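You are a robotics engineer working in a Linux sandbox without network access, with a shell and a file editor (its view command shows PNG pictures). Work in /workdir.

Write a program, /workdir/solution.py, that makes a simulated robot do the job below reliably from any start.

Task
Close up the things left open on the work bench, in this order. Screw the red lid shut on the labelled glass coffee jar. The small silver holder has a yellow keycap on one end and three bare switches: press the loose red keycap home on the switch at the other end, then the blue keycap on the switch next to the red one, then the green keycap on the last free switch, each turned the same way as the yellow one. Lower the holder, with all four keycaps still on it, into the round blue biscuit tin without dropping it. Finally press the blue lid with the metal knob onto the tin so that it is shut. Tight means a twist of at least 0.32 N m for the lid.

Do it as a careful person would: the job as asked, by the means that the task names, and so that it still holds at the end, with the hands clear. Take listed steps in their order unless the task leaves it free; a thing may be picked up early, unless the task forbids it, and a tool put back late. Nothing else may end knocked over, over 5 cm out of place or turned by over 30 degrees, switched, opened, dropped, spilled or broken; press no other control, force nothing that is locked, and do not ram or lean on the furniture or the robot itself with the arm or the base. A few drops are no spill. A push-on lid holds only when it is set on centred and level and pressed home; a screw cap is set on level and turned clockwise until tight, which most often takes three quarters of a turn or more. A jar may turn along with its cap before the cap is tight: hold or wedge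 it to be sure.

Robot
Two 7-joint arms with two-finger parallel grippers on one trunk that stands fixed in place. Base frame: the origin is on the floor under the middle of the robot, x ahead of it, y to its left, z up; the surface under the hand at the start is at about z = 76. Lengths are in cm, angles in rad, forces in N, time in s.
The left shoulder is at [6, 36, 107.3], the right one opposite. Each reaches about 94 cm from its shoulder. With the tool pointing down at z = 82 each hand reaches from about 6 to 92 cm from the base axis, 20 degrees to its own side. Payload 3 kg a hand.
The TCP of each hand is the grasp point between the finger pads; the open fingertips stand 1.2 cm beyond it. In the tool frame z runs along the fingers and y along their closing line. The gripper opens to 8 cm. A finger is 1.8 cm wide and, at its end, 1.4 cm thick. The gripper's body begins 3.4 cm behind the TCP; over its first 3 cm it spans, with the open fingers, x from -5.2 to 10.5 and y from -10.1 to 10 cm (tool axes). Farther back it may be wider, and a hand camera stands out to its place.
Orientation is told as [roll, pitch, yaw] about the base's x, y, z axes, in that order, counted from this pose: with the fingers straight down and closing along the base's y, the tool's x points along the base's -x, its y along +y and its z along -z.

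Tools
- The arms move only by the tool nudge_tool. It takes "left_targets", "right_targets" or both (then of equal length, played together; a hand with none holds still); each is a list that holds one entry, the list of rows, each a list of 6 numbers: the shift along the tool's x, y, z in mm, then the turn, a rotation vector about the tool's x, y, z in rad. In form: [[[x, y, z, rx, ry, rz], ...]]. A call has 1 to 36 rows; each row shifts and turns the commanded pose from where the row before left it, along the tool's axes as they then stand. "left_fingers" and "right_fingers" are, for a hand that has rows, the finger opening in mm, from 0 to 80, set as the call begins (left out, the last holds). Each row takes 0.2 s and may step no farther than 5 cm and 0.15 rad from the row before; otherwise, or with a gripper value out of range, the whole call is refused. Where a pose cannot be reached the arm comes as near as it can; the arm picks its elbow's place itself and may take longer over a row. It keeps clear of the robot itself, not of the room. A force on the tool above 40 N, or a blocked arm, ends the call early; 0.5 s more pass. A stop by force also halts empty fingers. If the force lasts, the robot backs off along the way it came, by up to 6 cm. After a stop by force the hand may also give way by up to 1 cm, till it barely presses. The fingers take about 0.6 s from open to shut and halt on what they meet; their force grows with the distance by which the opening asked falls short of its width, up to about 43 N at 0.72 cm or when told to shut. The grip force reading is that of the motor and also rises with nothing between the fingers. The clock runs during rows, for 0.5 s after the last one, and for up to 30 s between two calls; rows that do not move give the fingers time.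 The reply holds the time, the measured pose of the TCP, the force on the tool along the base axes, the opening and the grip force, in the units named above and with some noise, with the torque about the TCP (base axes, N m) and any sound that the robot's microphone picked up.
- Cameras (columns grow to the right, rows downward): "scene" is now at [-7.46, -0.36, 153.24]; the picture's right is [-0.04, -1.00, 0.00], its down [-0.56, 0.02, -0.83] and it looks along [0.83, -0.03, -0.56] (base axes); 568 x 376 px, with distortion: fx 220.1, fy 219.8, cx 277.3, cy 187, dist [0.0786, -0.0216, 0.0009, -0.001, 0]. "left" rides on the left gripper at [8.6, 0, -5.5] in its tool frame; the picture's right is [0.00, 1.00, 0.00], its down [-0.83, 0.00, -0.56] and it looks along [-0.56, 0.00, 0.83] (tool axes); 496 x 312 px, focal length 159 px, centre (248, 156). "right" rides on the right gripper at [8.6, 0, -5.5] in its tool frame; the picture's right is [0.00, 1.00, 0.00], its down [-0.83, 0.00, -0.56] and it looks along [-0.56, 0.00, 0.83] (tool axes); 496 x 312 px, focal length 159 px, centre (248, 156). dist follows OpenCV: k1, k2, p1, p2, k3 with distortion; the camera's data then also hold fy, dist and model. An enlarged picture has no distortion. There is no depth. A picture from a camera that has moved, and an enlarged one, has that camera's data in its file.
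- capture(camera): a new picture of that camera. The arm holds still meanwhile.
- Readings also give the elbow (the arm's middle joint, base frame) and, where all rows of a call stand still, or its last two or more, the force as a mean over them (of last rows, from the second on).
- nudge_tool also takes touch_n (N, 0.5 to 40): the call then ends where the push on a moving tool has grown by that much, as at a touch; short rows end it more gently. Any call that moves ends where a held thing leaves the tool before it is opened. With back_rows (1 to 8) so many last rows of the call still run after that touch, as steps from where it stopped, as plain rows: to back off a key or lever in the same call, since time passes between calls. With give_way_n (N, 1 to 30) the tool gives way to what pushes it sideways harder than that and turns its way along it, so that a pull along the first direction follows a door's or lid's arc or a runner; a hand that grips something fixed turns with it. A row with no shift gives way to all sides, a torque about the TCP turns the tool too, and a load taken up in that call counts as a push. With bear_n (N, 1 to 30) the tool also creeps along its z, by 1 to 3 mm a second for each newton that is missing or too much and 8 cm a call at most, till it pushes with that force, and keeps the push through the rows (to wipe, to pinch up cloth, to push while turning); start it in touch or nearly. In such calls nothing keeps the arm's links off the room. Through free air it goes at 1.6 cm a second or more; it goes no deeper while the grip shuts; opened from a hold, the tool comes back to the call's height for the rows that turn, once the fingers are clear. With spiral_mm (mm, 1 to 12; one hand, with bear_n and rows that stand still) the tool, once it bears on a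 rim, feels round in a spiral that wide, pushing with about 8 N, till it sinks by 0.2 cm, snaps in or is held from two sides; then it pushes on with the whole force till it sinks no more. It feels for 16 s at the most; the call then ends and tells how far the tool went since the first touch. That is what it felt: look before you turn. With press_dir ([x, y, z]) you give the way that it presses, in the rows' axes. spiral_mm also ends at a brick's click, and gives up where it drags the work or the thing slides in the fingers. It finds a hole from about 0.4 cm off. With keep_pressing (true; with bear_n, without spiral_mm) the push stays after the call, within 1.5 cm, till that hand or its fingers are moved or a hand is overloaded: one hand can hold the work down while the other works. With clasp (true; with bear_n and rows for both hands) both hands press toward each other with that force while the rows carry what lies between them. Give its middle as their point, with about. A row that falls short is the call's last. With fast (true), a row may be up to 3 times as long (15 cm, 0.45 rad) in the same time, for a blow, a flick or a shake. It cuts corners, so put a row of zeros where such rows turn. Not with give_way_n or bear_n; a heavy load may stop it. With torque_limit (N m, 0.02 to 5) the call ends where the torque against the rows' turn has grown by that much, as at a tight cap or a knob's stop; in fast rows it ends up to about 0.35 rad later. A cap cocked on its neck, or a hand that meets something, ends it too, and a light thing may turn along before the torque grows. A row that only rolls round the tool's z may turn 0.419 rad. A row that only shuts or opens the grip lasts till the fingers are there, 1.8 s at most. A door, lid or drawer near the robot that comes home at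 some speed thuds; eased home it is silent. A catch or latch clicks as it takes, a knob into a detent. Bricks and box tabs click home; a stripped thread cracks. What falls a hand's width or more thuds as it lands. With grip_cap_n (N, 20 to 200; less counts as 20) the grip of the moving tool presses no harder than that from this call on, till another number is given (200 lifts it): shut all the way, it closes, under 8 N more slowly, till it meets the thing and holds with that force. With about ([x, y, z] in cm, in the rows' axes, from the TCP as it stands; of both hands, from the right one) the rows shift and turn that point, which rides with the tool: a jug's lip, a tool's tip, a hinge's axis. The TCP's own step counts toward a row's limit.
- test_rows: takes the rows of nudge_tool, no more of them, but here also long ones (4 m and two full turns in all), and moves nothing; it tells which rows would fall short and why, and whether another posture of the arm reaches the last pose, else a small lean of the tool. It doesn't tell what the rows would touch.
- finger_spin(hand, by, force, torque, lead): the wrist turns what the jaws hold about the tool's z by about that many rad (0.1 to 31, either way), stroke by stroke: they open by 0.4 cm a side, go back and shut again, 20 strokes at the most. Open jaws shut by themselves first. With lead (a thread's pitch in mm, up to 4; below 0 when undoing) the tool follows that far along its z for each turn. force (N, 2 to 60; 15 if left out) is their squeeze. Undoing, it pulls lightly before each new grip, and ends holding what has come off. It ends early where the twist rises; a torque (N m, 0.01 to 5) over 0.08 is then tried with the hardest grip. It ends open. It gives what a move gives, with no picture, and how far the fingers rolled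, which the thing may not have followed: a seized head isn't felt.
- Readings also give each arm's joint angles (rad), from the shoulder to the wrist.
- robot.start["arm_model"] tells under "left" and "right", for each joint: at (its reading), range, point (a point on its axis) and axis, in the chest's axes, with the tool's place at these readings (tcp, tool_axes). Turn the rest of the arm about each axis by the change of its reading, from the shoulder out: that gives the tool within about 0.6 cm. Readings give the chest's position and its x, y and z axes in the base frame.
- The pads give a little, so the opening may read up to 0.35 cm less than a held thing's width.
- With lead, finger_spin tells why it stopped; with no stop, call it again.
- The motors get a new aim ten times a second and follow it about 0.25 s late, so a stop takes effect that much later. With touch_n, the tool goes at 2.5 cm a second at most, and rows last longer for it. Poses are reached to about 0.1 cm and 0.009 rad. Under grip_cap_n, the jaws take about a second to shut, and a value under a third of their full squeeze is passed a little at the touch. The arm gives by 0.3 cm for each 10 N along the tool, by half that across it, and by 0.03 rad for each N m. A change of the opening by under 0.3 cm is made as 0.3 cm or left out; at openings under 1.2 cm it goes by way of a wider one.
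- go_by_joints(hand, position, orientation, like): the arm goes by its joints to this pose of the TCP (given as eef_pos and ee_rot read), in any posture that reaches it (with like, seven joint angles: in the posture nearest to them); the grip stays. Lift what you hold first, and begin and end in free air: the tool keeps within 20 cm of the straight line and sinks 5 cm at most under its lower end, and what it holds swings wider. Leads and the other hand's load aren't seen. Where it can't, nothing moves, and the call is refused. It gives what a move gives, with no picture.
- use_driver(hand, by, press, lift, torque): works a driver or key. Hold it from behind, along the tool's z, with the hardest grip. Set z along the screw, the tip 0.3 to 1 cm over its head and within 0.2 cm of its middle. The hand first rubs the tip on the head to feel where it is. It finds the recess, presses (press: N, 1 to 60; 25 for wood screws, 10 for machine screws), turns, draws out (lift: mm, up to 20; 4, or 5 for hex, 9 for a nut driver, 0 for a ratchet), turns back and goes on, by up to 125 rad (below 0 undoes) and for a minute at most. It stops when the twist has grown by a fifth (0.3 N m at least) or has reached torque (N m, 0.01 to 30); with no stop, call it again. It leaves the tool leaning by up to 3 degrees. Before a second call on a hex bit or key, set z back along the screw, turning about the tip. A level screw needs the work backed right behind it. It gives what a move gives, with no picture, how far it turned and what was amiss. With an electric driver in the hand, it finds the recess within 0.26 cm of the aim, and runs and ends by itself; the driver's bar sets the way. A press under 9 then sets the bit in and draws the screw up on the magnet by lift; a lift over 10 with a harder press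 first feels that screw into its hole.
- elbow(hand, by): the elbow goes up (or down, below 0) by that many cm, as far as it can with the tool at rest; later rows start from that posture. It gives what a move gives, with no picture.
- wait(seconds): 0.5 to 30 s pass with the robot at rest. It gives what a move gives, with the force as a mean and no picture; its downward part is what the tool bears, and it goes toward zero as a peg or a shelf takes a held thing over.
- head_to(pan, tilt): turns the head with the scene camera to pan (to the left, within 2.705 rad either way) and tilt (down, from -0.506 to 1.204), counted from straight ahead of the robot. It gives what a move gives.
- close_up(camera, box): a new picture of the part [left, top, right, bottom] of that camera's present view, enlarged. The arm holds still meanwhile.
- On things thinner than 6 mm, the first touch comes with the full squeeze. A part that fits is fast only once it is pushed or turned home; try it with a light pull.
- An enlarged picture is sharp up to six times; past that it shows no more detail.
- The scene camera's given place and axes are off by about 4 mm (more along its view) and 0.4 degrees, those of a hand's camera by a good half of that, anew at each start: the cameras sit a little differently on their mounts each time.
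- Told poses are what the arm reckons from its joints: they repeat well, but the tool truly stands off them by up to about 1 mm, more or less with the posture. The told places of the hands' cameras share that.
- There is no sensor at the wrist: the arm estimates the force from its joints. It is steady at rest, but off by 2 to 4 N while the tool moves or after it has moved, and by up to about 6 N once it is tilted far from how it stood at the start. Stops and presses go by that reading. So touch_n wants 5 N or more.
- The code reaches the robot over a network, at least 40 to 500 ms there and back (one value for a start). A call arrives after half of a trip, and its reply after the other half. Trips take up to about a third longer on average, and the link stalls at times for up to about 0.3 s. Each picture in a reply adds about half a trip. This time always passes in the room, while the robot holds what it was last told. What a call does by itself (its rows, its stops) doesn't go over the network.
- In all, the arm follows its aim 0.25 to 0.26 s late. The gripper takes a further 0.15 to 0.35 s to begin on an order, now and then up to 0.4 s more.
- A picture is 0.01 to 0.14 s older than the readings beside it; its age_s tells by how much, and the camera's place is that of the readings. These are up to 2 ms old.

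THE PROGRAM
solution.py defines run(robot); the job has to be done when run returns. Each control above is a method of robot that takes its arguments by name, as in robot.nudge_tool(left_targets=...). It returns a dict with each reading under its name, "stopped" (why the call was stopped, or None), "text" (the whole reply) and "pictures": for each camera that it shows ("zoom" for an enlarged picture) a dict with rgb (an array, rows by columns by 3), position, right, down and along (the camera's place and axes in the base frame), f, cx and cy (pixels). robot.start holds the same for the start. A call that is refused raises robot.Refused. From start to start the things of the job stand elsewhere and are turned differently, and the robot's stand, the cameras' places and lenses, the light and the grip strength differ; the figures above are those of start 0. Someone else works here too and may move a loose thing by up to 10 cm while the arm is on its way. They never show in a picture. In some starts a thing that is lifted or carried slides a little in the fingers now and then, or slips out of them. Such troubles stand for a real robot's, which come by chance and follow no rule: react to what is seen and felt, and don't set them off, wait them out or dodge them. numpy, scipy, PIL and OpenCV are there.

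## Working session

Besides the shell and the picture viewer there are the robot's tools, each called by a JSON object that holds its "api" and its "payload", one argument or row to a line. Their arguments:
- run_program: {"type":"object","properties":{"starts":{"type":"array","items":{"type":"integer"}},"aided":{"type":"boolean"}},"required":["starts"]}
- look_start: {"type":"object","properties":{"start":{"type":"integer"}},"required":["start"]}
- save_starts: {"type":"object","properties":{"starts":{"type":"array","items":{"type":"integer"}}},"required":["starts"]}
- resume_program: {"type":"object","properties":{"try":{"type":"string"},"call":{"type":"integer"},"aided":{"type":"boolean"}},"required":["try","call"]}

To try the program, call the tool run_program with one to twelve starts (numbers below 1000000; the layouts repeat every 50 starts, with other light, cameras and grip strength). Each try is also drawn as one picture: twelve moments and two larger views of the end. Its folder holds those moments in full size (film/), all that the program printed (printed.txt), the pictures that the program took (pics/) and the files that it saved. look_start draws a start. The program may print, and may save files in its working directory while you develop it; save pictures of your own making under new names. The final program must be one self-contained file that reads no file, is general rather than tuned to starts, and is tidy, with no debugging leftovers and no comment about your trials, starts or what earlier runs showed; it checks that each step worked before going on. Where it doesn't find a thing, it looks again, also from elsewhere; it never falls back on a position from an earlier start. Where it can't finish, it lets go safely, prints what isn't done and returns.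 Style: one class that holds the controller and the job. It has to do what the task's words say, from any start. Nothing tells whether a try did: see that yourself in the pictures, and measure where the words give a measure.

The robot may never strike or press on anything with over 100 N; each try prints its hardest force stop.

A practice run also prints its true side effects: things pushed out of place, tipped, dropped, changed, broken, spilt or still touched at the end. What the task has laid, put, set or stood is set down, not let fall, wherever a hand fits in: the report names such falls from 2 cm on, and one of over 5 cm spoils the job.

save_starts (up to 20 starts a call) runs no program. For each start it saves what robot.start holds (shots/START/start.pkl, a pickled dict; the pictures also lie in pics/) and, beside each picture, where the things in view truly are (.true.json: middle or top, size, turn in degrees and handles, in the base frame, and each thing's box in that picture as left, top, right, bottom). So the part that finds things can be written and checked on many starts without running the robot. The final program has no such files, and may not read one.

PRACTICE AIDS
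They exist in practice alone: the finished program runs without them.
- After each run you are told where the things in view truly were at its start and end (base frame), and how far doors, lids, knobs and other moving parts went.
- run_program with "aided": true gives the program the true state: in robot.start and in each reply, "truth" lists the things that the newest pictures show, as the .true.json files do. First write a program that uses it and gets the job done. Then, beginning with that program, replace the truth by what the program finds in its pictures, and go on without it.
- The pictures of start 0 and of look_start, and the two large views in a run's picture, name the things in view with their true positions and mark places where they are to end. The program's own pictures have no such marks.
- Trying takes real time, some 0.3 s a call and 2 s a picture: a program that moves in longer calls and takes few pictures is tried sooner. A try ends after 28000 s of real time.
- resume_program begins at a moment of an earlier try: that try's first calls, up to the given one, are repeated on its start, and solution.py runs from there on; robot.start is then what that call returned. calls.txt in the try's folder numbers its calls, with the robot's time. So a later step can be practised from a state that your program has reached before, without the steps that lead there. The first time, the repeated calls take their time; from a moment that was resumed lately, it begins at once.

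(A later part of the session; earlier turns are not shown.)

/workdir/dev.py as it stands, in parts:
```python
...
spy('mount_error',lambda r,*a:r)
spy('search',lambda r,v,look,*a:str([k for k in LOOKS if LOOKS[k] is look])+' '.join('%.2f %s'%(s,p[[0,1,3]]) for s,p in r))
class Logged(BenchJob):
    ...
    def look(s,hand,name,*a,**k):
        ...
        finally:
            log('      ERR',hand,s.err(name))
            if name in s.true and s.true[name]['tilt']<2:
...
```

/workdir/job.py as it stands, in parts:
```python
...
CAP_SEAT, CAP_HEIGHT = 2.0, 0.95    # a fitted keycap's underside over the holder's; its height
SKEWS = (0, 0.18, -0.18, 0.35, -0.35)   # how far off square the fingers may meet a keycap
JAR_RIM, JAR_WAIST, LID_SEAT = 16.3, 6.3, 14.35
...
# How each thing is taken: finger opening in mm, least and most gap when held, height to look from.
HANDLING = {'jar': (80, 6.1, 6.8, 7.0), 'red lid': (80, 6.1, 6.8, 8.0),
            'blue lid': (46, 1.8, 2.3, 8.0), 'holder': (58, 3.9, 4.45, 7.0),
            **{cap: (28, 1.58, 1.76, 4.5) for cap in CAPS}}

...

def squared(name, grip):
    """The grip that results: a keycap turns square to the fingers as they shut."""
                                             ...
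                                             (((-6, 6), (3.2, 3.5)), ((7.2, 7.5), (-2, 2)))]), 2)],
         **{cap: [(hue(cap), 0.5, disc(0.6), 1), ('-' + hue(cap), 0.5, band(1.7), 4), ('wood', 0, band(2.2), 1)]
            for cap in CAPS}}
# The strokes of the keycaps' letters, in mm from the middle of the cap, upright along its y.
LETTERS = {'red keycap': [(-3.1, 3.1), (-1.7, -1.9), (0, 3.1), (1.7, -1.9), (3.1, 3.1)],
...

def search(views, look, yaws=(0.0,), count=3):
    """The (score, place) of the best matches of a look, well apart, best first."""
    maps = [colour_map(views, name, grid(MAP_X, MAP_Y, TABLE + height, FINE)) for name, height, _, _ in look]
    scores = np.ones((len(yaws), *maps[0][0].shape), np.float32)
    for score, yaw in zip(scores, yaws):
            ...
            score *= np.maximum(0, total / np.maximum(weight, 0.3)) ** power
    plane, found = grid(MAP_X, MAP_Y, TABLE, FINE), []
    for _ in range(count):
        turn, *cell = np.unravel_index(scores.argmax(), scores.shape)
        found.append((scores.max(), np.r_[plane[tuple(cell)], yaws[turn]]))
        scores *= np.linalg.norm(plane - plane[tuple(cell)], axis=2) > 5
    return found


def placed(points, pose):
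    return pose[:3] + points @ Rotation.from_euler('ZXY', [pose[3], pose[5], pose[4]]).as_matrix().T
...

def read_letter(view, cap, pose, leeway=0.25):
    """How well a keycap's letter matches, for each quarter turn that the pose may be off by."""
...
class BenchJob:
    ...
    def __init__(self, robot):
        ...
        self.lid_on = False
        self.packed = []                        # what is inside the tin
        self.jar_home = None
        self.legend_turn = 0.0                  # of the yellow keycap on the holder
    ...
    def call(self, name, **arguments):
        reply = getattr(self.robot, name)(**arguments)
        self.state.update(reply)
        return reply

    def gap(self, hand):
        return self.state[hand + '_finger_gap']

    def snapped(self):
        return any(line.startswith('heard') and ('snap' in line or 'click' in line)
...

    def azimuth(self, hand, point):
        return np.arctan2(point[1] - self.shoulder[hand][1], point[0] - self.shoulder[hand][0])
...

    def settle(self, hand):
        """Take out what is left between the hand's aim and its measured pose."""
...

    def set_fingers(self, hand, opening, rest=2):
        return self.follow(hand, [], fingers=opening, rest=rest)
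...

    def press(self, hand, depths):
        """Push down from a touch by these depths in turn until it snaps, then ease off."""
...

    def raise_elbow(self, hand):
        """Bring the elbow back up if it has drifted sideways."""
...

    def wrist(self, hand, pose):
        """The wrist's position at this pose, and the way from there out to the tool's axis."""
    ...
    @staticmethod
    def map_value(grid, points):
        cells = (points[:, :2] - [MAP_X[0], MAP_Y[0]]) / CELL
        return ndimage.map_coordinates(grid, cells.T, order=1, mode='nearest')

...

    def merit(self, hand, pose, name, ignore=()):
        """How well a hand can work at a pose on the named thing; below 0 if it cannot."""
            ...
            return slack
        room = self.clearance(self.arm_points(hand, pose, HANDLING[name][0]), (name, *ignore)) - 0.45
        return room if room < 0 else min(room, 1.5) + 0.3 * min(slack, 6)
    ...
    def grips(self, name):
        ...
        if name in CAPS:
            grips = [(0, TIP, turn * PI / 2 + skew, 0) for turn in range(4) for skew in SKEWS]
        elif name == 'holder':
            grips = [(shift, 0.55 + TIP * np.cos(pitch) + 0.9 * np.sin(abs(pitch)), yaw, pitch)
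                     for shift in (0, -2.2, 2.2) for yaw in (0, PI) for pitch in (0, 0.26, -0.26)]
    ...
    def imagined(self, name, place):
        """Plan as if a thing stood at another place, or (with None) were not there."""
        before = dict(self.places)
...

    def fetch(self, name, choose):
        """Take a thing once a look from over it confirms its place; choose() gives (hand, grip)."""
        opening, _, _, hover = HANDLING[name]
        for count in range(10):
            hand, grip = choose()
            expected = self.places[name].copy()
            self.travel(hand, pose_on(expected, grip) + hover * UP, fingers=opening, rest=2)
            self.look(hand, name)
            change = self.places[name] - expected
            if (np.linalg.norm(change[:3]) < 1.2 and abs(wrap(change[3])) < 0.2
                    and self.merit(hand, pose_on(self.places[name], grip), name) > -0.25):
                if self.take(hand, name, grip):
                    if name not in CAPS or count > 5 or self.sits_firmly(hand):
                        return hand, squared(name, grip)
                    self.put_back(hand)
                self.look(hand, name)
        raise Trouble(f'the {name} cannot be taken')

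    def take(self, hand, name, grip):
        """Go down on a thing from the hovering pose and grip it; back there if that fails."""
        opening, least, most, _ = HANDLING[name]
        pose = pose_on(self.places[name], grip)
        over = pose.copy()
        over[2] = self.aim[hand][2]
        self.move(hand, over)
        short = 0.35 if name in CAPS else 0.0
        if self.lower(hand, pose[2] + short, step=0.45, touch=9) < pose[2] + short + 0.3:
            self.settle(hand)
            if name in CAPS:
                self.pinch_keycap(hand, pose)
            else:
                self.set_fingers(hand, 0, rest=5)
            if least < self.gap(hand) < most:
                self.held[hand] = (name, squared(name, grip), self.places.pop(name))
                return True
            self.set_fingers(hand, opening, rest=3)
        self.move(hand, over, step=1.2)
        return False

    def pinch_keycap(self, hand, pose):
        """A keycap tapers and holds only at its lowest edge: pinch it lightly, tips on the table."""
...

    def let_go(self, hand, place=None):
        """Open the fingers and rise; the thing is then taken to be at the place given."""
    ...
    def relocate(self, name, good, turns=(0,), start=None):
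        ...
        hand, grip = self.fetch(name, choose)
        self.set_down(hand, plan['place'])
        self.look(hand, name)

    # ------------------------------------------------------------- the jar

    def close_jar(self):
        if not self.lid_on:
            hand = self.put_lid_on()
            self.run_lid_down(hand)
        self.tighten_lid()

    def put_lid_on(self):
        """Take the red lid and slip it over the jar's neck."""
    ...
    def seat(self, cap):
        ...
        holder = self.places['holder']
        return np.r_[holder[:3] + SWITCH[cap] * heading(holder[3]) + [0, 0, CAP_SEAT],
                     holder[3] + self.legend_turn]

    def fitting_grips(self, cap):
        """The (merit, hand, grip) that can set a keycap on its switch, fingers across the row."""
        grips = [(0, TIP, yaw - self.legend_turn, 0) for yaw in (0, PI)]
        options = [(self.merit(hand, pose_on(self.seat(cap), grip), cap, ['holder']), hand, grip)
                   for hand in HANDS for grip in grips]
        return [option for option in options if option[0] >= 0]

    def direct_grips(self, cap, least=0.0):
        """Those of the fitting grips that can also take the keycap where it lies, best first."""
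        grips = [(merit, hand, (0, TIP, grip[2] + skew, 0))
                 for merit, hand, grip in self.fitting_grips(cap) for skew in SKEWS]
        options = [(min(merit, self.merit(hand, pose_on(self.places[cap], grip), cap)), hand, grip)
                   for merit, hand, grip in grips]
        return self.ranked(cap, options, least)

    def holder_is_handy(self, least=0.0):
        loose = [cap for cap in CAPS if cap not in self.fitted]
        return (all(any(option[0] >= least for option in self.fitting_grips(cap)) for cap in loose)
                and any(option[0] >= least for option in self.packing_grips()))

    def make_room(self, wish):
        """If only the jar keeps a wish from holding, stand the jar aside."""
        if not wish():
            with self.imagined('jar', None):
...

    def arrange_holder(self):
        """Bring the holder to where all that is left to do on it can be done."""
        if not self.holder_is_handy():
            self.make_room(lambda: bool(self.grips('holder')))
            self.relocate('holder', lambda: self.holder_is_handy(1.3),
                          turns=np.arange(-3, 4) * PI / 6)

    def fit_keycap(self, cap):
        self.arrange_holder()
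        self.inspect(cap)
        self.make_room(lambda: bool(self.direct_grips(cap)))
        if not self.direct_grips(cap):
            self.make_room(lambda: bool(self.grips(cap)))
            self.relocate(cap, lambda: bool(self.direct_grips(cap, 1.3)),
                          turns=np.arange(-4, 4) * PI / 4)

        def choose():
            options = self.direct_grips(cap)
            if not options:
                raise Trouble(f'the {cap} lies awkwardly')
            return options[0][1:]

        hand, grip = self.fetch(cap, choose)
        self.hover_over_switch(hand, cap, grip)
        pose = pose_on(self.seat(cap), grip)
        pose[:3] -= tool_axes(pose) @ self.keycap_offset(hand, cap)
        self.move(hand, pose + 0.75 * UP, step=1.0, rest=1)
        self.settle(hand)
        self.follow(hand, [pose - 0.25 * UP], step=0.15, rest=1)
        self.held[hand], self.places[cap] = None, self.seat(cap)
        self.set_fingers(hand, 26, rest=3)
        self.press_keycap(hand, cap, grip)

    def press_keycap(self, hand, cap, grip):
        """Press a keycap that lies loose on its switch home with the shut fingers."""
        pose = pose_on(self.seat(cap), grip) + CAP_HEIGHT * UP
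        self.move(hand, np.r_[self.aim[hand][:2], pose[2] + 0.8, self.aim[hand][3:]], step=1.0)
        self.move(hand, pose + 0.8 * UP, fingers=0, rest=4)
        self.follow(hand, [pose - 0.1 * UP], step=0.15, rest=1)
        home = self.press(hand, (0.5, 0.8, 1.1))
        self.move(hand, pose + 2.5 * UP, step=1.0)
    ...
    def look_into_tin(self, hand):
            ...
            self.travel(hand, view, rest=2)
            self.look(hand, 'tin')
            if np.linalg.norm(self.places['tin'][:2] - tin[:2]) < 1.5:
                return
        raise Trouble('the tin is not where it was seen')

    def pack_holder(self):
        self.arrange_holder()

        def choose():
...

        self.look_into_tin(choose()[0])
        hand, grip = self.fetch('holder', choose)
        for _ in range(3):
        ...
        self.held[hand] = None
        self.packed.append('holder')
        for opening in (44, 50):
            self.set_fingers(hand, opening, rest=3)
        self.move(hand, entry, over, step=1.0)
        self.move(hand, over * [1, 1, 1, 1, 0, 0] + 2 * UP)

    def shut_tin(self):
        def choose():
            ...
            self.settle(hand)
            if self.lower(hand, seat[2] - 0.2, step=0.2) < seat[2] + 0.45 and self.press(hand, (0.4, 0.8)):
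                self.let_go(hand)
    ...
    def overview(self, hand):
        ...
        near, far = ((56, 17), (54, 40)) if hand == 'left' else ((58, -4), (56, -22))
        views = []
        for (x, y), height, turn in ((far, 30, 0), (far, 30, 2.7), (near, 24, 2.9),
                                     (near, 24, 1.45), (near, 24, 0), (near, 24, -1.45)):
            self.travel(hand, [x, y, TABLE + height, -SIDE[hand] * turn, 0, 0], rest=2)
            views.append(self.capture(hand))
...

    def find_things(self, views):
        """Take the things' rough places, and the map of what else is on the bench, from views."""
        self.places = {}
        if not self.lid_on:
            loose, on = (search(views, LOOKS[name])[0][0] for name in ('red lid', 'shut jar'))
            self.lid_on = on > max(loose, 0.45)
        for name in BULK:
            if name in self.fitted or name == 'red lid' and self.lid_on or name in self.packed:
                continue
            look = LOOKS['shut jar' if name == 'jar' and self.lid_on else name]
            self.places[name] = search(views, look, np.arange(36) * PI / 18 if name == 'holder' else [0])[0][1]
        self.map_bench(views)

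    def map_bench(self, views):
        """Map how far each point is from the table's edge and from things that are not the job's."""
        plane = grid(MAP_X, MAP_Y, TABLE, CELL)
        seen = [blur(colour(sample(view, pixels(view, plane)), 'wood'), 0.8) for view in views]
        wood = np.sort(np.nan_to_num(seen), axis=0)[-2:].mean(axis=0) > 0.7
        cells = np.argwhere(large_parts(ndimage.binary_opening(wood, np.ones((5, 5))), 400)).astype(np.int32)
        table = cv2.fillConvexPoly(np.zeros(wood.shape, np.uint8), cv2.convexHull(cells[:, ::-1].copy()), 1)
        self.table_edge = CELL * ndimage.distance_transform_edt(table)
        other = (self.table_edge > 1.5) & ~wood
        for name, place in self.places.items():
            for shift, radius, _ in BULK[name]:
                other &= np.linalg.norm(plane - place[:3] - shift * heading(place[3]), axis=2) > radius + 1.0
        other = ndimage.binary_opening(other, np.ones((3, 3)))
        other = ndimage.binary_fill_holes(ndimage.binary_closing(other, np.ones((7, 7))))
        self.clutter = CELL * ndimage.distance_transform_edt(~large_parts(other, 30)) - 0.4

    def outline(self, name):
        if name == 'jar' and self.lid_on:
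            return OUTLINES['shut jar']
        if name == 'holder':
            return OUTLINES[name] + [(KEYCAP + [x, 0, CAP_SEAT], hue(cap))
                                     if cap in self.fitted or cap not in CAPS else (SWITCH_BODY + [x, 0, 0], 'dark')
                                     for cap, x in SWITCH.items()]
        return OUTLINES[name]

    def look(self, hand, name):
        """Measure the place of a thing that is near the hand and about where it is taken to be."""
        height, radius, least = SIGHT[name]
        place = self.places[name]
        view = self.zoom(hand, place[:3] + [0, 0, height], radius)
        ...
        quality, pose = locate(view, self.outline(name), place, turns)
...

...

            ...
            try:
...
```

```bash
cd /workdir && python3 - <<'E'
from ed import *
# constants
rep('00',"SKEWS = (","""SWITCH_TOP, DECK = 1.92, 1.6        # heights on the holder
ON_SIDE = 1.81                      # the tilt of a keycap that lies on one of its sloping sides
SKEWS = (""")
rep('00',"def squared(","""def low_grip(shift, gap, yaw, pitch):
    \"\"\"The grip that leaves a gap between the fingertips and the level of the thing's underside.\"\"\"
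    return shift, gap + TIP * np.cos(pitch) + 0.9 * np.sin(abs(pitch)), yaw, pitch


def squared(""")
# pictures
rep('05',"""def search(views, look, yaws=(0.0,), count=3):
    \"\"\"The (score, place) of the best matches of a look, well apart, best first.\"\"\"""","""def search(views, look, allowed, yaws=(0.0,)):
    \"\"\"The score and the place of the best match of a look among the allowed cells of the map.\"\"\"""")
rep('05',"scores = np.ones((len(yaws), *maps[0][0].shape), np.float32)","scores = np.repeat([allowed], len(yaws), axis=0).astype(np.float32)")
cut('05',"    plane, found = grid(MAP_X","def placed(","""    turn, *cell = np.unravel_index(scores.argmax(), scores.shape)
    return scores.max(), np.r_[grid(MAP_X, MAP_Y, TABLE, FINE)[tuple(cell)], yaws[turn]]


""")
rep('05',"""         **{cap: [(hue(cap), 0.5, disc(0.6), 1), ('-' + hue(cap), 0.5, band(1.7), 4), ('wood', 0, band(2.2), 1)]
            for cap in CAPS}}""","""         **{cap: [(hue(cap), 0.5, disc(0.6), 1), ('-' + hue(cap), 0.5, band(1.7), 4), ('wood', 0, band(2.2), 1)]
            for cap in CAPS},
         **{'raised ' + cap: [(hue(cap), 2.4, disc(0.6), 1), ('-' + hue(cap), 2.4, band(1.7), 4)] for cap in CAPS}}""")
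rep('05',"def read_letter(","""def toppled_keycap(tilt):
    \"\"\"A keycap's corners when it is tipped about its y and lies on the table.\"\"\"
    points = Rotation.from_euler('y', tilt).apply(KEYCAP)
    return points - [0, 0, points[:, 2].min()]


def blobs(view, name, centre, radius):
    \"\"\"The area and the middle of the largest patch of a colour on a level disc.\"\"\"
    plane = grid((-radius, radius), (-radius, radius), 0, 0.1)
    found = (colour(sample(view, pixels(view, plane + centre)), name) > 0.5) & (np.linalg.norm(plane, axis=2) < radius)
    labels, count = ndimage.label(found)
    if not count:
        return 0.0, centre
    largest = labels == 1 + np.bincount(labels.ravel())[1:].argmax()
    return 0.01 * largest.sum(), centre + plane[largest].mean(axis=0)


def read_letter(""".replace('blobs','blob'))
# arms
rep('10',"""        self.packed = []                        # what is inside the tin
""","""        self.tilt = dict.fromkeys(BULK, 0.0)    # of a keycap that has toppled; None if it lies anyhow
        self.packed = False
        self.snaps = 0                          # heard so far
        self.overviews = 0
""")
rep('10',"""        self.state.update(reply)
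        return reply""","""        self.state.update(reply)
        self.snaps += sum(line.startswith('heard') and ('snap' in line or 'click' in line)
                          for line in reply['text'].splitlines())
        return reply""")
cut('10',"    def snapped(","    def azimuth(","")
cut('10',"    def settle(","    def set_fingers(","""    def settle(self, hand, limit=0.06, tries=3):
        \"\"\"Take out what is left between the hand's aim and its measured pose.\"\"\"
        for _ in range(tries):
            aim, error = self.aim[hand].copy(), self.error(hand)
            if np.linalg.norm(error[:3] * [1, 1, 0.5]) < limit and np.linalg.norm(error[3:]) < 0.009:
                break
            self.move(hand, aim + 0.6 * error)
            self.aim[hand] = aim

""")
cut('10',"    def press(","    def raise_elbow(","""    def press(self, hand, depths, snaps):
        \"\"\"Push down from a touch by these depths in turn until more snaps are heard, then ease off.\"\"\"
        touch = self.aim[hand].copy()
        touch[2] = self.measured(hand)[2]
        for depth in depths:
            if self.snaps == snaps:
                self.follow(hand, [touch - depth * UP], step=0.1, rest=2)
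        touch[2] = self.measured(hand)[2]
        self.follow(hand, [touch], step=0.2)
        return self.snaps > snaps

    def is_gripping(self, hand, name):
        _, least, most, _ = HANDLING[name]
        return least < self.gap(hand) < most and self.state[hand + '_grasp_force'] > 2.5

    def check_hold(self, hand):
        if self.held[hand] and not self.is_gripping(hand, self.held[hand][0]):
            raise Trouble(f'the {self.held[hand][0]} slipped')

""")
rep('00',"""HANDLING = {'jar': (80, 6.1, 6.8, 7.0), 'red lid': (80, 6.1, 6.8, 8.0),
            'blue lid': (46, 1.8, 2.3, 8.0), 'holder': (58, 3.9, 4.45, 7.0),
            **{cap: (28, 1.58, 1.76, 4.5) for cap in CAPS}}""","""HANDLING = {'jar': (80, 6.0, 6.8, 7.0), 'red lid': (80, 6.0, 6.8, 8.0),
            'blue lid': (46, 1.7, 2.3, 8.0), 'holder': (58, 3.8, 4.45, 7.0),
            **{cap: (28, 0.9, 2.5, 4.5) for cap in CAPS}}""")
# plan
rep('20',"""        room = self.clearance(self.arm_points(hand, pose, HANDLING[name][0]), (name, *ignore)) - 0.45""",
"""        ignore, holder = [name], self.places.get('holder')
        if name in CAPS and pose[2] > TABLE + DECK + 0.7 and abs(np.sin(pose[3] - holder[3])) < 0.3:
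            ignore.append('holder')     # the fingers straddle the row of switches
        room = self.clearance(self.arm_points(hand, pose, HANDLING[name][0]), ignore) - 0.45""".replace("ignore, holder = [name], self.places.get('holder')","ignore = [name]").replace("holder[3]","self.places['holder'][3]"))
rep('20',"def merit(self, hand, pose, name, ignore=()):","def merit(self, hand, pose, name):")
rep('20',"""            grips = [(0, TIP, turn * PI / 2 + skew, 0) for turn in range(4) for skew in SKEWS]""",
"""            turns = (0, 2) if self.tilt[name] == ON_SIDE else range(4)
            gap = DECK - SWITCH_TOP if place[2] > TABLE + 1 else 0
            grips = [low_grip(0, gap, turn * PI / 2 + skew, 0) for turn in turns for skew in SKEWS]""")
rep('20',"""[(shift, 0.55 + TIP * np.cos(pitch) + 0.9 * np.sin(abs(pitch)), yaw, pitch)""","[low_grip(shift, 0.55, yaw, pitch)")
cut('20',"    def fetch(","    def let_go(","""    def fetch(self, name, choose):
        \"\"\"Take a thing once a look from over it confirms its place; choose() gives (hand, grip).\"\"\"
        opening, _, _, hover = HANDLING[name]
        for count in range(12):
            hand, grip = choose()
            expected, tilt = self.places[name].copy(), self.tilt[name]
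            self.travel(hand, pose_on(expected, grip) + hover * UP, fingers=opening, rest=2)
            self.look(hand, name)
            change = self.places[name] - expected
            if (np.linalg.norm(change[:3]) < 1.2 and abs(wrap(change[3])) < 0.2 and self.tilt[name] == tilt
                    and self.merit(hand, pose_on(self.places[name], grip), name) > -0.25):
                if self.take(hand, name, grip):
                    if name not in CAPS or tilt != 0 or count > 7 or self.sits_firmly(hand):
                        return hand, squared(name, grip)
                    self.put_back(hand)
                self.look(hand, name)
        raise Trouble(f'the {name} cannot be taken')

    def take(self, hand, name, grip):
        \"\"\"Go down on a thing from the hovering pose and grip it; back there if that fails.\"\"\"
        pose = pose_on(self.places[name], grip)
        over = pose.copy()
        over[2] = self.aim[hand][2]
        self.move(hand, over)
        short = 0.35 if name in CAPS else 0.0
        if self.lower(hand, pose[2] + short, step=0.45, touch=9) < pose[2] + short + 0.3:
            self.settle(hand)
            if name in CAPS:
                self.pinch_keycap(hand, name, pose)
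            else:
                self.set_fingers(hand, 0, rest=5)
            if self.is_gripping(hand, name):
                self.held[hand] = (name, squared(name, grip), self.places.pop(name))
                return True
            self.set_fingers(hand, HANDLING[name][0], rest=3)
        self.move(hand, over, step=1.2, rest=1)
        return False

    def pinch_keycap(self, hand, cap, pose):
        \"\"\"A keycap tapers and holds only at its lowest edge: pinch it lightly, tips on the ground.\"\"\"
        self.set_fingers(hand, 19.5)
        for depth in (0.3, 0.55, 0.8):
            self.follow(hand, [pose - depth * UP], step=0.12, rest=1)
            if self.error(hand)[2] < -0.12:
                break
        pose = pose.copy()
        pose[2] = self.measured(hand)[2] - 0.04
        self.follow(hand, [pose], rest=1)
        for opening in (14.5, 11, 7.5) if self.tilt[cap] is None else (14.5,):
            if not self.is_gripping(hand, cap) or opening == 14.5:
                self.set_fingers(hand, opening, rest=3)
        self.pinched_at = (self.measured(hand) - pose)[:3] @ heading(pose[3])
        self.follow(hand, [pose + 0.55 * UP], step=0.25, rest=2)

    def sits_firmly(self, hand):
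        \"\"\"A pinched keycap stays in the fingers once it has tilted flat against one pad.\"\"\"
        quality, slide, roll = self.keycap_in_hand(hand)
        return quality > 0.55 and abs(roll) > 0.05 and abs(slide) < 0.15

    def put_back(self, hand):
        _, grip, place = self.held[hand]
        self.lower(hand, pose_on(place, grip)[2] - 0.1, step=0.15)
        self.let_go(hand, place)

""")
rep('10',"        self.overviews = 0\n","        self.overviews = 0\n        self.pinched_at = 0.0                   # the held keycap's offset along the tool's x\n")
rep('20',"""        self.set_down(hand, plan['place'])
        self.look(hand, name)
""","""        self.set_down(hand, plan['place'])
        self.look(hand, name)

    def make_room(self, wish, things=('jar',)):
        \"\"\"If just one of these things keeps a wish from holding, stand it aside.\"\"\"
        for name in things:
            if name in self.places and not wish():
                with self.imagined(name, np.r_[0, 0, TABLE, 0]):
                    possible = wish()
                if possible:
                    self.relocate(name, wish)
""")
cut('20',"        \"\"\"Plan as if a thing stood","        try:","""        \"\"\"Plan as if a thing stood at another place.\"\"\"
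        before = dict(self.places)
        self.places[name] = place
""")
# caps
cut('40',"    def fitting_grips(","    def holder_is_handy","""    def fitting_grips(self, cap):
        \"\"\"The (merit, hand, grip) that can set a keycap on its switch, fingers across the row.\"\"\"
        grips = [(0, TIP, yaw - self.legend_turn, 0) for yaw in (0, PI)]
        options = [(self.merit(hand, pose_on(self.seat(cap), grip), cap), hand, grip)
                   for hand in HANDS for grip in grips]
        return [option for option in options if option[0] >= 0]

    def useful_grips(self, cap, least=0.0):
        \"\"\"The grips that take a keycap where it lies and can then fit it or tip it up, best first.\"\"\"
        place, options = self.places[cap], []
        if self.tilt[cap] == 0:
            for (merit, hand, grip), (more, other, fitting) in product(self.grips(cap), self.fitting_grips(cap)):
                if hand == other and abs(wrap(grip[2] - fitting[2])) < PI / 4:
                    options.append((min(merit, more), hand, grip))
        elif self.tilt[cap]:
            for hand, turn in product(HANDS, (0, 2) if self.tilt[cap] == ON_SIDE else range(4)):
                grips = [low_grip(0, 0, turn * PI / 2, pitch) for pitch in TIPPING[::1 if turn else -1]]
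                if np.cos(place[3] + turn * PI / 2 - self.azimuth(hand, place)) < 0.4:
                    merit = min(self.merit(hand, pose_on(place, grip), cap) for grip in grips)
                    options.append((merit, hand, grips[0]))
        return self.ranked(cap, options, least)

""")
rep('00',"SKEWS = (","TIPPING = (-0.3, 0.8)               # the hand's pitches between which it tips such a keycap over\nSKEWS = (")
cut('40',"    def make_room(",None,"""    def arrange_holder(self):
        \"\"\"Bring the holder to where all that is left to do on it can be done.\"\"\"
        if not self.holder_is_handy():
            self.make_room(lambda: bool(self.grips('holder')))
            self.relocate('holder', lambda: self.holder_is_handy(1.3), turns=np.arange(-3, 4) * PI / 6)

    def fit_keycap(self, cap):
        def choose():
            options = self.useful_grips(cap)
            if not options:
                raise Trouble(f'the {cap} lies awkwardly')
            return options[0][1:]

        for _ in range(12):
            self.inspect(cap)
            if self.places[cap][2] < TABLE + 1:
                self.arrange_holder()
            self.make_room(lambda: bool(self.useful_grips(cap)))
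            if not self.useful_grips(cap):
                self.make_room(lambda: bool(self.grips(cap)), ('jar', 'holder', *(set(CAPS) - {cap})))
                self.relocate(cap, lambda: self.tilt[cap] is None or bool(self.useful_grips(cap, 1.0)),
                              turns=np.arange(-4, 4) * PI / 4)
                continue
            hand, grip = self.fetch(cap, choose)
            if self.tilt[cap]:
                self.tip_keycap(hand, grip)
            elif self.put_on_switch(hand, cap, grip):
                self.fitted.append(cap)
                del self.places[cap]
                return
        raise Trouble(f'the {cap} does not snap on')

    def tip_keycap(self, hand, grip):
        \"\"\"Roll a toppled keycap over by a quarter turn: from its top to its side, from there upright.\"\"\"
        place = self.held[hand][2]
        pose = pose_on(place, low_grip(0, 0, grip[2], sum(TIPPING) - grip[3]))
        self.move(hand, self.aim[hand] + 0.7 * UP, pose + 1.2 * UP, step=0.5, turn=0.08)
        self.lower(hand, pose[2] + 0.1, step=0.15)
        self.let_go(hand, place)

    def put_on_switch(self, hand, cap, grip):
        \"\"\"Lay the held keycap on its switch and press it home with the shut fingers.\"\"\"
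        self.hover_over_switch(hand, cap, grip)
        quality, slide, _ = self.keycap_in_hand(hand)
        pose, snaps = pose_on(self.seat(cap), grip), self.snaps
        pose[:3] += heading(pose[3]) * (slide if quality > 0.55 and abs(slide) > 0.2 else self.pinched_at)
        self.move(hand, pose + 0.6 * UP, step=1.0, rest=1)
        self.settle(hand, limit=0.04, tries=6)
        self.follow(hand, [pose - 0.25 * UP], step=0.15, rest=1)
        self.held[hand], self.places[cap] = None, self.seat(cap) - [0, 0, CAP_SEAT - SWITCH_TOP, 0]
        self.set_fingers(hand, 26, rest=3)
        top = pose_on(self.seat(cap), (0, CAP_HEIGHT + TIP, *grip[2:]))
        self.move(hand, np.r_[self.aim[hand][:2], top[2] + 0.8, self.aim[hand][3:]], step=1.0)
        self.move(hand, top + 0.8 * UP, fingers=0, rest=4)
        self.follow(hand, [top - 0.1 * UP], step=0.15, rest=1)
        home = self.press(hand, (0.5, 0.8, 1.1), snaps)
        self.move(hand, top + 2.5 * UP, step=1.0)
        return home

    def hover_over_switch(self, hand, cap, grip):
        for _ in range(4):
            expected = self.seat(cap)
            pose = pose_on(expected, grip)
            if self.merit(hand, pose, cap) < -0.25:
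                raise Trouble('the holder stands awkwardly')
            self.travel(hand, pose + 1.6 * UP, step=1.5, turn=0.1, rest=2)
            self.look(hand, 'holder')
            change = self.seat(cap) - expected
            if np.linalg.norm(change[:2]) < 1.0 and abs(wrap(change[3])) < 0.2:
                return
        raise Trouble('the holder is not where it was seen')

""")
# tin
rep('50',"""            self.look(hand, 'tin')
            if np.linalg.norm(self.places['tin'][:2] - tin[:2]) < 1.5:
                return
""","""            seen = self.look(hand, 'tin')
            if np.linalg.norm(self.places['tin'][:2] - tin[:2]) < 1.5:
                return seen
""")
rep('50',"""    def pack_holder(self):
        self.arrange_holder()
""","""    def holder_is_in_tin(self):
        \"\"\"Whether all four keycaps are to be seen inside the tin.\"\"\"
        view = self.look_into_tin(self.nearer_hand(self.places['tin']))
        inside = self.places['tin'][:3] + [0, 0, TIN_FLOOR + CAP_SEAT + CAP_HEIGHT]
        return all(0.6 < blob(view, hue(cap), inside, 9.3)[0] < 8 for cap in SWITCH)

    def pack_holder(self):
        if self.holder_is_in_tin():
            self.packed = True
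            self.places.pop('holder', None)
            return
        if self.packed:
            raise Trouble('the holder does not show its four keycaps in the tin')
        self.arrange_holder()
""")
rep('50',"        self.look_into_tin(choose()[0])\n        hand, grip = self.fetch('holder', choose)","        hand, grip = self.fetch('holder', choose)")
rep('50',"        self.packed.append('holder')\n","        self.packed = True\n")
rep('50',"""        self.move(hand, over * [1, 1, 1, 1, 0, 0] + 2 * UP)
""","""        self.move(hand, over * [1, 1, 1, 1, 0, 0] + 2 * UP)
        self.pack_holder()
""")
rep('50',"""            if self.lower(hand, seat[2] - 0.2, step=0.2) < seat[2] + 0.45 and self.press(hand, (0.4, 0.8)):""",
"""            snaps = self.snaps
            if self.lower(hand, seat[2] - 0.2, step=0.2) < seat[2] + 0.45 and self.press(hand, (0.4, 0.8), snaps):""")
rep('20',"    def wrist(self","""    def nearer_hand(self, place):
        return min(HANDS, key=lambda hand: np.linalg.norm(place[:3] - self.shoulder[hand]))

    def wrist(self""")
# eyes
rep('60',"""        views = []
        for (x, y), height""","""        shift, views = 5 * (self.overviews > 0) * heading(2.4 * self.overviews), []
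        for (x, y), height""")
rep('60',"[x, y, TABLE + height, -SIDE[hand] * turn, 0, 0], rest=2)","np.r_[shift + [x, y, TABLE + height], -SIDE[hand] * turn, 0, 0], rest=2)")
cut('60',"    def find_things(","    def outline(","""    def find_things(self, views):
        \"\"\"Take the things' rough places, and the map of what else is on the bench, from views.\"\"\"
        self.overviews += 1
        self.places, plane = {}, grid(MAP_X, MAP_Y, TABLE, FINE)
        bare = self.map_table(views)
        reach = np.min([np.linalg.norm((plane - self.shoulder[hand])[..., :2], axis=2) for hand in HANDS], axis=0)
        allowed = (self.map_value(self.table_edge, plane) > 0) & (reach < 84)
        found = {name: search(views, LOOKS[name], allowed) for name in ('jar', 'shut jar', 'red lid', 'tin', 'blue lid')}
        self.lid_on = self.lid_on or found['shut jar'][0] > max(found['red lid'][0], 0.45)
        self.places = {name: place for name, (_, place) in found.items()}
        shut_jar = self.places.pop('shut jar')
        if self.lid_on:
            self.places['jar'] = shut_jar
            del self.places['red lid']
        if not self.packed:
            holder = self.places['holder'] = search(views, LOOKS['holder'], allowed, np.arange(36) * PI / 18)[1]
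            along, across = (abs((plane - holder[:3]) @ heading(holder[3] + turn)) for turn in (0, PI / 2))
            for cap in set(CAPS) - set(self.fitted):
                score, self.places[cap] = search(views, LOOKS[cap], allowed)
                raised, place = search(views, LOOKS['raised ' + cap], (along < 6) & (across < 2.2))
                if raised > score:
                    self.places[cap] = place + [0, 0, SWITCH_TOP, 0]
        self.map_clutter(bare)
        self.look_into_jar(self.nearer_hand(self.places['jar']))

    def map_table(self, views):
        \"\"\"Map how far each point is from the table's edge; gives where its wood lies bare.\"\"\"
        plane = grid(MAP_X, MAP_Y, TABLE, CELL)
        seen = [blur(colour(sample(view, pixels(view, plane)), 'wood'), 0.8) for view in views]
        bare = np.sort(np.nan_to_num(seen), axis=0)[-2:].mean(axis=0) > 0.7
        cells = np.argwhere(large_parts(ndimage.binary_opening(bare, np.ones((5, 5))), 400)).astype(np.int32)
        table = cv2.fillConvexPoly(np.zeros(bare.shape, np.uint8), cv2.convexHull(cells[:, ::-1].copy()), 1)
        self.table_edge = CELL * ndimage.distance_transform_edt(table)
        return bare

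    def map_clutter(self, bare):
        \"\"\"Map how far each point is from the things that are not the job's.\"\"\"
        plane, other = grid(MAP_X, MAP_Y, TABLE, CELL), (self.table_edge > 1.5) & ~bare
        for name, place in self.places.items():
            for shift, radius, _ in BULK[name]:
                other &= np.linalg.norm((plane - place[:3] - shift * heading(place[3]))[..., :2], axis=2) > radius + 1
        other = ndimage.binary_opening(other, np.ones((3, 3)))
        other = ndimage.binary_fill_holes(ndimage.binary_closing(other, np.ones((7, 7))))
        self.clutter = CELL * ndimage.distance_transform_edt(~large_parts(other, 30)) - 0.4

""")
rep('20',"""        cells = (points[:, :2] - [MAP_X[0], MAP_Y[0]]) / CELL
        return ndimage.map_coordinates(grid, cells.T, order=1, mode='nearest')""","""        cells = (points[..., :2] - [MAP_X[0], MAP_Y[0]]) / CELL
        return ndimage.map_coordinates(values, np.moveaxis(cells, -1, 0), order=1, mode='nearest')""")
rep('20',"def map_value(grid, points)","def map_value(values, points)")
cut('60',"    def look(self","    def read_legend","""    def look(self, hand, name):
        \"\"\"Measure the place of a thing that is near the hand and about where it is taken to be.\"\"\"
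        height, radius, least = SIGHT[name]
        view = self.zoom(hand, self.places[name][:3] + [0, 0, height], radius)
        if name in CAPS:
            self.make_out_keycap(view, name)
            return view
        quality, pose = locate(view, self.outline(name), self.places[name], (0, 0.1, -0.1) if name == 'holder' else None)
        if name == 'holder':
            yellow = placed(np.array([SWITCH['yellow keycap'], 0, 2.6]), pose)
            quality *= blob(view, 'yellow', yellow, 0.9)[0] > 0.3
        if quality < least:
            raise Trouble(f'the {name} is not where it was')
        self.places[name] = pose[:4]
        return view

    def make_out_keycap(self, view, cap):
        \"\"\"Find a keycap's place and whether it stands, lies on its side or top, or lies anyhow.\"\"\"
        place = self.places[cap].copy()
        area, middle = blob(view, hue(cap), place[:3] + [0, 0, 0.55], 3.2)
        if not 1.2 < area < 7:
            raise Trouble(f'the {cap} is not where it was')
        place[:2], raised = middle[:2], place[2] > TABLE + 1
        quality, pose = locate(view, OUTLINES[cap], place, (0, 0.4, -0.4, 0.8))
        scores = read_letter(view, cap, pose)
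        if quality > SIGHT[cap][2] and scores.max() > 0.7:
            tilt, pose[3] = 0.0, wrap(pose[3] + scores.argmax() * PI / 2)
        else:
            (quality, pose), tilt = max(((locate(view, [(toppled_keycap(tilt), hue(cap))], place, turns), tilt)
                                         for tilt, turns in ((PI, (0, 0.4, -0.4, 0.8)),
                                                             (ON_SIDE, tuple(np.arange(12) * PI / 6)))),
                                        key=lambda fit: fit[0][0])
            if quality < 0.68 or raised:
                tilt, pose = None, place
        if raised and (tilt is None or abs(np.sin(2 * (pose[3] - self.places['holder'][3]))) > 0.5):
            tilt, pose[3] = None, self.places['holder'][3]
        self.places[cap], self.tilt[cap] = pose[:4], tilt

""")
cut('60',"    def in_hand(",None,"""    def in_hand(self, hand, points, radius, free):
        \"\"\"Fit the held thing's outline: the quality, its offset in the tool's axes, and its roll.\"\"\"
        name, grip, _ = self.held[hand]
        pose = self.measured(hand)
        found = meant = np.r_[pose[:3] - [0, 0, grip[1]], pose[3], 0, 0]
        view = self.zoom(hand, meant[:3] + [0, 0, SIGHT[name][0]], radius, load=False)
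        for reach in (0.25 * radius, 0.08 * radius):
            quality, found = fit_outline(view, [(points, hue(name))], found, free, reach)
        return quality, tool_axes(pose).T @ (found - meant)[:3], found[5]

    def lid_offset(self, hand):
        quality, offset, _ = self.in_hand(hand, RED_LID, 5.0, (0, 1, 2))
        return offset * [1, 0, 0] if quality > 0.6 else np.zeros(3)

    def keycap_in_hand(self, hand):
        \"\"\"The fit's quality, how far the keycap has slid along the tool's x, and its roll.\"\"\"
        points = KEYCAP + 0.054 * (KEYCAP[:, 2:] > 0.5) * heading(PI / 2 - self.held[hand][1][2])
        quality, offset, roll = self.in_hand(hand, points, 1.8, (0, 1, 2, 5))
        return quality, offset[0] + 0.5 * offset[2], roll     # most of the height seen is error along the sight line

""")
rep('/workdir/dev.py',"""str([k for k in LOOKS if LOOKS[k] is look])+' '.join('%.2f %s'%(s,p[[0,1,3]]) for s,p in r))""","""str([k for k in LOOKS if LOOKS[k] is look])+' %.2f %s'%(r[0],r[1][[0,1,3]]))
spy('blob',lambda r,v,n,*a:'%s %.1f'%(n,r[0]))""")
rep('/workdir/dev.py',"log('      ERR',hand,s.err(name))","log('      ERR',hand,s.err(name),'seen',s.tilt[name],s.places[name][2],s.true.get(name,{}).get('foot_top_z'))")
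E
cat > lab3.py <<'E'
import dev
from dev import *
class Lab(Logged):
    """drop each cap somewhere awkward, then fit it"""
    def spoil(s,cap,rng,mode):
        s.inspect(cap)
        def choose():
            return [o for o in s.grips(cap)][0][1:]
        hand,grip=s.fetch(cap,choose); place=s.held[hand][2]; H=s.places['holder']
        if mode==0:
            c=place[:3]+[0,0,0]
        else:
            c=H[:3]+heading(H[3])*(SWITCH[cap]+rng.uniform(-1,1))+heading(H[3]+PI/2)*rng.uniform(-1,1)*(1 if mode==1 else 2.5)+[0,0,1.2]
        az=s.azimuth(hand,c)
        pose=np.r_[c+[0,0,4.2],az+PI+rng.uniform(-.6,.6)*0-SIDE[hand]*0+SIDE[hand]*rng.uniform(0,1),0,0]
        s.travel(hand,pose); pose[4]=rng.uniform(.7,1.0) if mode==0 else rng.uniform(0,.8); s.move(hand,pose)
        s.let_go(hand,place); log('SPOILT',mode); s.recover(); s.look_around()
    def run(s):
        rng=np.random.default_rng(int(abs(s.aim['right'][0])*1000))
        s.survey()
        for k,cap in enumerate(CAPS):
            try:
                s.arrange_holder(); s.spoil(cap,rng,(k+rng.integers(3))%3)
            except Trouble as e: log('LABTROUBLE',e); s.recover(); s.look_around()
            if not s.attempt(lambda:s.fit_keycap(cap),4): print('not done',cap); break
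        s.finish()
E
printf "import sys; sys.path.insert(0,'/workdir')\nimport lab3\ndef run(robot): lab3.Lab(robot).run()\n" > solution.py; sh build.sh; python3 -c "import lab3"; python3 -m pyflakes job.py 2>&1 | head
```

```text
python3.13: No module named pyflakes
```

{"api": "run_program", "payload": {
  "starts": [53,60,56],
  "aided": true
}}

```text
start 53: the program ran to its end; ended at 1071 s after 505 calls; force stops 1, the hardest at 40 N; side effects: none; picture: runs/035_start53/film.png
truly, at the start (base frame, cm): coffee jar middle [58.9, 44.8, 84.1], turned 124.0 degrees; keycap holder middle [68.9, 6.1, 77.0], turned -127.0 degrees; biscuit tin middle [70.0, -22.0, 80.2], turned -90.0 degrees; spare direction pad middle [58.1, -52.1, 80.3], slid to -0.0 (shut 0.0, open 0.2); lid middle [49.0, 19.0, 77.3], turned -90.0 degrees; lid middle [50.5, -11.0, 77.7], turned -90.0 degrees; spare blue thumb stick middle [57.2, -54.0, 81.1], turned to 0.0 degrees (shut 0.0, open 22.0); spare back bumper middle [60.5, -53.0, 79.8], slid to -0.0 (shut 0.0, open 0.1); spare brake trigger middle [61.0, -52.6, 78.8], slid to -0.0 (shut 0.0, open 0.4); blue keycap middle [61.0, 15.0, 76.5], turned 0.0 degrees; green keycap middle [69.0, -5.0, 76.5], turned 0.0 degrees; game controller middle [55.9, -57.0, 78.2], turned -90.0 degrees; spare orange thumb stick middle [57.2, -59.7, 81.1], turned to 0.0 degrees (shut 0.0, open 22.0); controller dock middle [89.0, -31.0, 78.1], turned -90.0 degrees; kitchen scale middle [77.0, -52.0, 76.9], turned -90.0 degrees; kitchen scale tare button middle [68.4, -57.5, 77.9], slid to -0.0 (shut 0.0, open 0.2)
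truly, at the end (base frame, cm): coffee jar middle [58.9, 44.8, 84.1], turned 124.0 degrees; keycap holder middle [67.0, 7.1, 77.0], turned -161.0 degrees; biscuit tin middle [70.0, -22.0, 80.2], turned -90.0 degrees; spare blue thumb stick middle [57.2, -54.0, 81.1], turned to 0.0 degrees (shut 0.0, open 22.0); cross screwdriver middle [45.0, -60.0, 77.5], turned -90.0 degrees; spare direction pad middle [58.1, -52.1, 80.3], slid to -0.0 (shut 0.0, open 0.2); spare orange thumb stick middle [57.2, -59.7, 81.1], turned to 0.0 degrees (shut 0.0, open 22.0); game controller middle [55.9, -57.0, 78.2], turned -90.0 degrees; lid middle [49.0, 19.0, 77.3], turned -90.0 degrees
truly, parts that move: spare direction pad slides from 0 (shut) to 2 (open) mm: -0 at the start, -0 to -0 on the way, -0 at the end; spare blue thumb stick turns from 0 (shut) to 22 (open) degrees: 0 at the start, 0 to 0 on the way, 0 at the end; spare back bumper slides from 0 (shut) to 1 (open) mm: -0 at the start, -0 to -0 on the way, -0 at the end; spare brake trigger slides from 0 (shut) to 4 (open) mm: -0 at the start, -0 to -0 on the way, -0 at the end; spare orange thumb stick turns from 0 (shut) to 22 (open) degrees: 0 at the start, 0 to 0 on the way, 0 at the end; kitchen scale tare button slides from 0 (shut) to 2 (open) mm: -0 at the start, -0 to -0 on the way, -0 at the end; spare next bumper slides from 0 (shut) to 1 (open) mm: -0 at the start, -0 to -0 on the way, -0 at the end; test button slides from 0 (shut) to 2 (open) mm: -0 at the start, -0 to -0 on the way, -0 at the end

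start 60: the program ran to its end; ended at 1494 s after 759 calls; force stops 1, the hardest at 40 N; side effects: none; picture: runs/035_start60/film.png
truly, at the start (base frame, cm): coffee jar middle [56.2, 50.8, 84.1], turned 13.0 degrees; keycap holder middle [78.6, 6.4, 77.0], turned -8.0 degrees; biscuit tin middle [75.0, -17.0, 80.2], turned -90.0 degrees; lid middle [54.0, 24.0, 77.3], turned -90.0 degrees; spare direction pad middle [63.1, -47.1, 80.3], slid to -0.0 (shut 0.0, open 0.2); lid middle [55.5, -6.0, 77.7], turned -90.0 degrees; spare blue thumb stick middle [62.2, -48.9, 81.1], turned to 0.0 degrees (shut 0.0, open 22.0); spare back bumper middle [65.5, -48.0, 79.8], slid to -0.0 (shut 0.0, open 0.1); blue keycap middle [66.0, 20.0, 76.5], turned 0.0 degrees; green keycap middle [74.0, 0.0, 76.5], turned 0.0 degrees; game controller middle [60.9, -52.0, 78.2], turned -90.0 degrees; spare orange thumb stick middle [62.2, -54.6, 81.1], turned to 0.0 degrees (shut 0.0, open 22.0); kitchen scale middle [82.0, -47.0, 76.9], turned -90.0 degrees; kitchen scale tare button middle [73.4, -52.5, 77.9], slid to -0.0 (shut 0.0, open 0.2); controller dock middle [94.0, -26.0, 78.1], turned -90.0 degrees
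truly, at the end (base frame, cm): coffee jar middle [56.2, 50.8, 84.1], turned 13.0 degrees; keycap holder middle [73.9, 8.0, 77.0], turned 20.0 degrees; biscuit tin middle [75.0, -17.0, 80.2], turned -90.0 degrees; cross screwdriver middle [50.0, -55.0, 77.5], turned -90.0 degrees; game controller middle [60.9, -52.0, 78.2], turned -90.0 degrees; lid middle [54.0, 24.0, 77.3], turned -90.0 degrees
truly, parts that move: spare direction pad slides from 0 (shut) to 2 (open) mm: -0 at the start, -0 to -0 on the way, -0 at the end; spare blue thumb stick turns from 0 (shut) to 22 (open) degrees: 0 at the start, 0 to 0 on the way, 0 at the end; spare back bumper slides from 0 (shut) to 1 (open) mm: -0 at the start, -0 to -0 on the way, -0 at the end; spare orange thumb stick turns from 0 (shut) to 22 (open) degrees: 0 at the start, 0 to 0 on the way, 0 at the end; kitchen scale tare button slides from 0 (shut) to 2 (open) mm: -0 at the start, -0 to -0 on the way, -0 at the end; test button slides from 0 (shut) to 2 (open) mm: -0 at the start, -0 to -0 on the way, -0 at the end; charger switch turns from 10 (shut) to -10 (open) degrees: 10 at the start, 10 to 10 on the way, 10 at the end; tester bay spring slides from 0 (shut) to 3 (open) mm: -0 at the start, -0 to -0 on the way, -0 at the end
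trouble: the holder is not where it was
trouble: the holder is not where it was
trouble: the holder is not where it was
trouble: the holder is not where it was
not done green keycap

start 56: the program ran to its end; ended at 688 s after 328 calls; force stops 0; side effects: keycap blue tipped; picture: runs/035_start56/film.png
truly, at the start (base frame, cm): coffee jar middle [48.4, 26.8, 84.1], turned 121.0 degrees; keycap holder middle [72.1, -1.0, 77.0], turned 27.0 degrees; biscuit tin middle [70.0, -27.0, 80.2], turned -90.0 degrees; lid middle [49.0, 14.0, 77.3], turned -90.0 degrees; blue keycap middle [61.0, 10.0, 76.5], turned 0.0 degrees; red keycap middle [69.0, 10.0, 76.5], turned 0.0 degrees; lid middle [50.5, -16.0, 77.7], turned -90.0 degrees; cell tester middle [75.0, 24.0, 77.8], turned -90.0 degrees; notebook middle [98.8, -29.1, 127.6], turned -93.0 degrees; yellow keycap middle [75.6, 0.7, 78.5], turned 27.0 degrees; green keycap middle [69.0, -10.0, 76.5], turned 0.0 degrees; spare direction pad middle [58.1, -57.1, 80.3], slid to -0.0 (shut 0.0, open 0.2); charger switch middle [77.0, 36.6, 78.9], turned to 10.0 degrees (shut 10.0, open -10.0); spare blue thumb stick middle [57.2, -59.0, 81.1], turned to 0.0 degrees (shut 0.0, open 22.0)
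truly, at the end (base frame, cm): coffee jar middle [48.4, 26.8, 84.1], turned 121.0 degrees; keycap holder middle [72.0, -1.0, 77.0], turned 26.0 degrees; biscuit tin middle [70.0, -27.0, 80.2], turned -90.0 degrees; cross screwdriver middle [45.0, -65.0, 77.5], turned -90.0 degrees; spare orange thumb stick middle [57.2, -64.7, 81.1], turned to 0.0 degrees (shut 0.0, open 22.0); game controller middle [55.9, -62.0, 78.2], turned -90.0 degrees; lid middle [50.5, -16.0, 77.7], turned -90.0 degrees; lid middle [49.0, 14.0, 77.3], turned -90.0 degrees
truly, parts that move: spare direction pad slides from 0 (shut) to 2 (open) mm: -0 at the start, -0 to -0 on the way, -0 at the end; charger switch turns from 10 (shut) to -10 (open) degrees: 10 at the start, 10 to 10 on the way, 10 at the end; spare blue thumb stick turns from 0 (shut) to 22 (open) degrees: 0 at the start, 0 to 0 on the way, 0 at the end; spare back bumper slides from 0 (shut) to 1 (open) mm: -0 at the start, -0 to -0 on the way, -0 at the end; spare orange thumb stick turns from 0 (shut) to 22 (open) degrees: 0 at the start, 0 to 0 on the way, 0 at the end; test button slides from 0 (shut) to 2 (open) mm: -0 at the start, -0 to -0 on the way, -0 at the end; tester bay spring slides from 0 (shut) to 3 (open) mm: -0 at the start, -0 to -0 on the way, -0 at the end; spare brake trigger slides from 0 (shut) to 4 (open) mm: -0 at the start, -0 to -0 on the way, -0 at the end
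trouble: the blue keycap is out of reach
trouble: the blue keycap is out of reach
trouble: the blue keycap is out of reach
trouble: the blue keycap is out of reach
not done blue keycap
```

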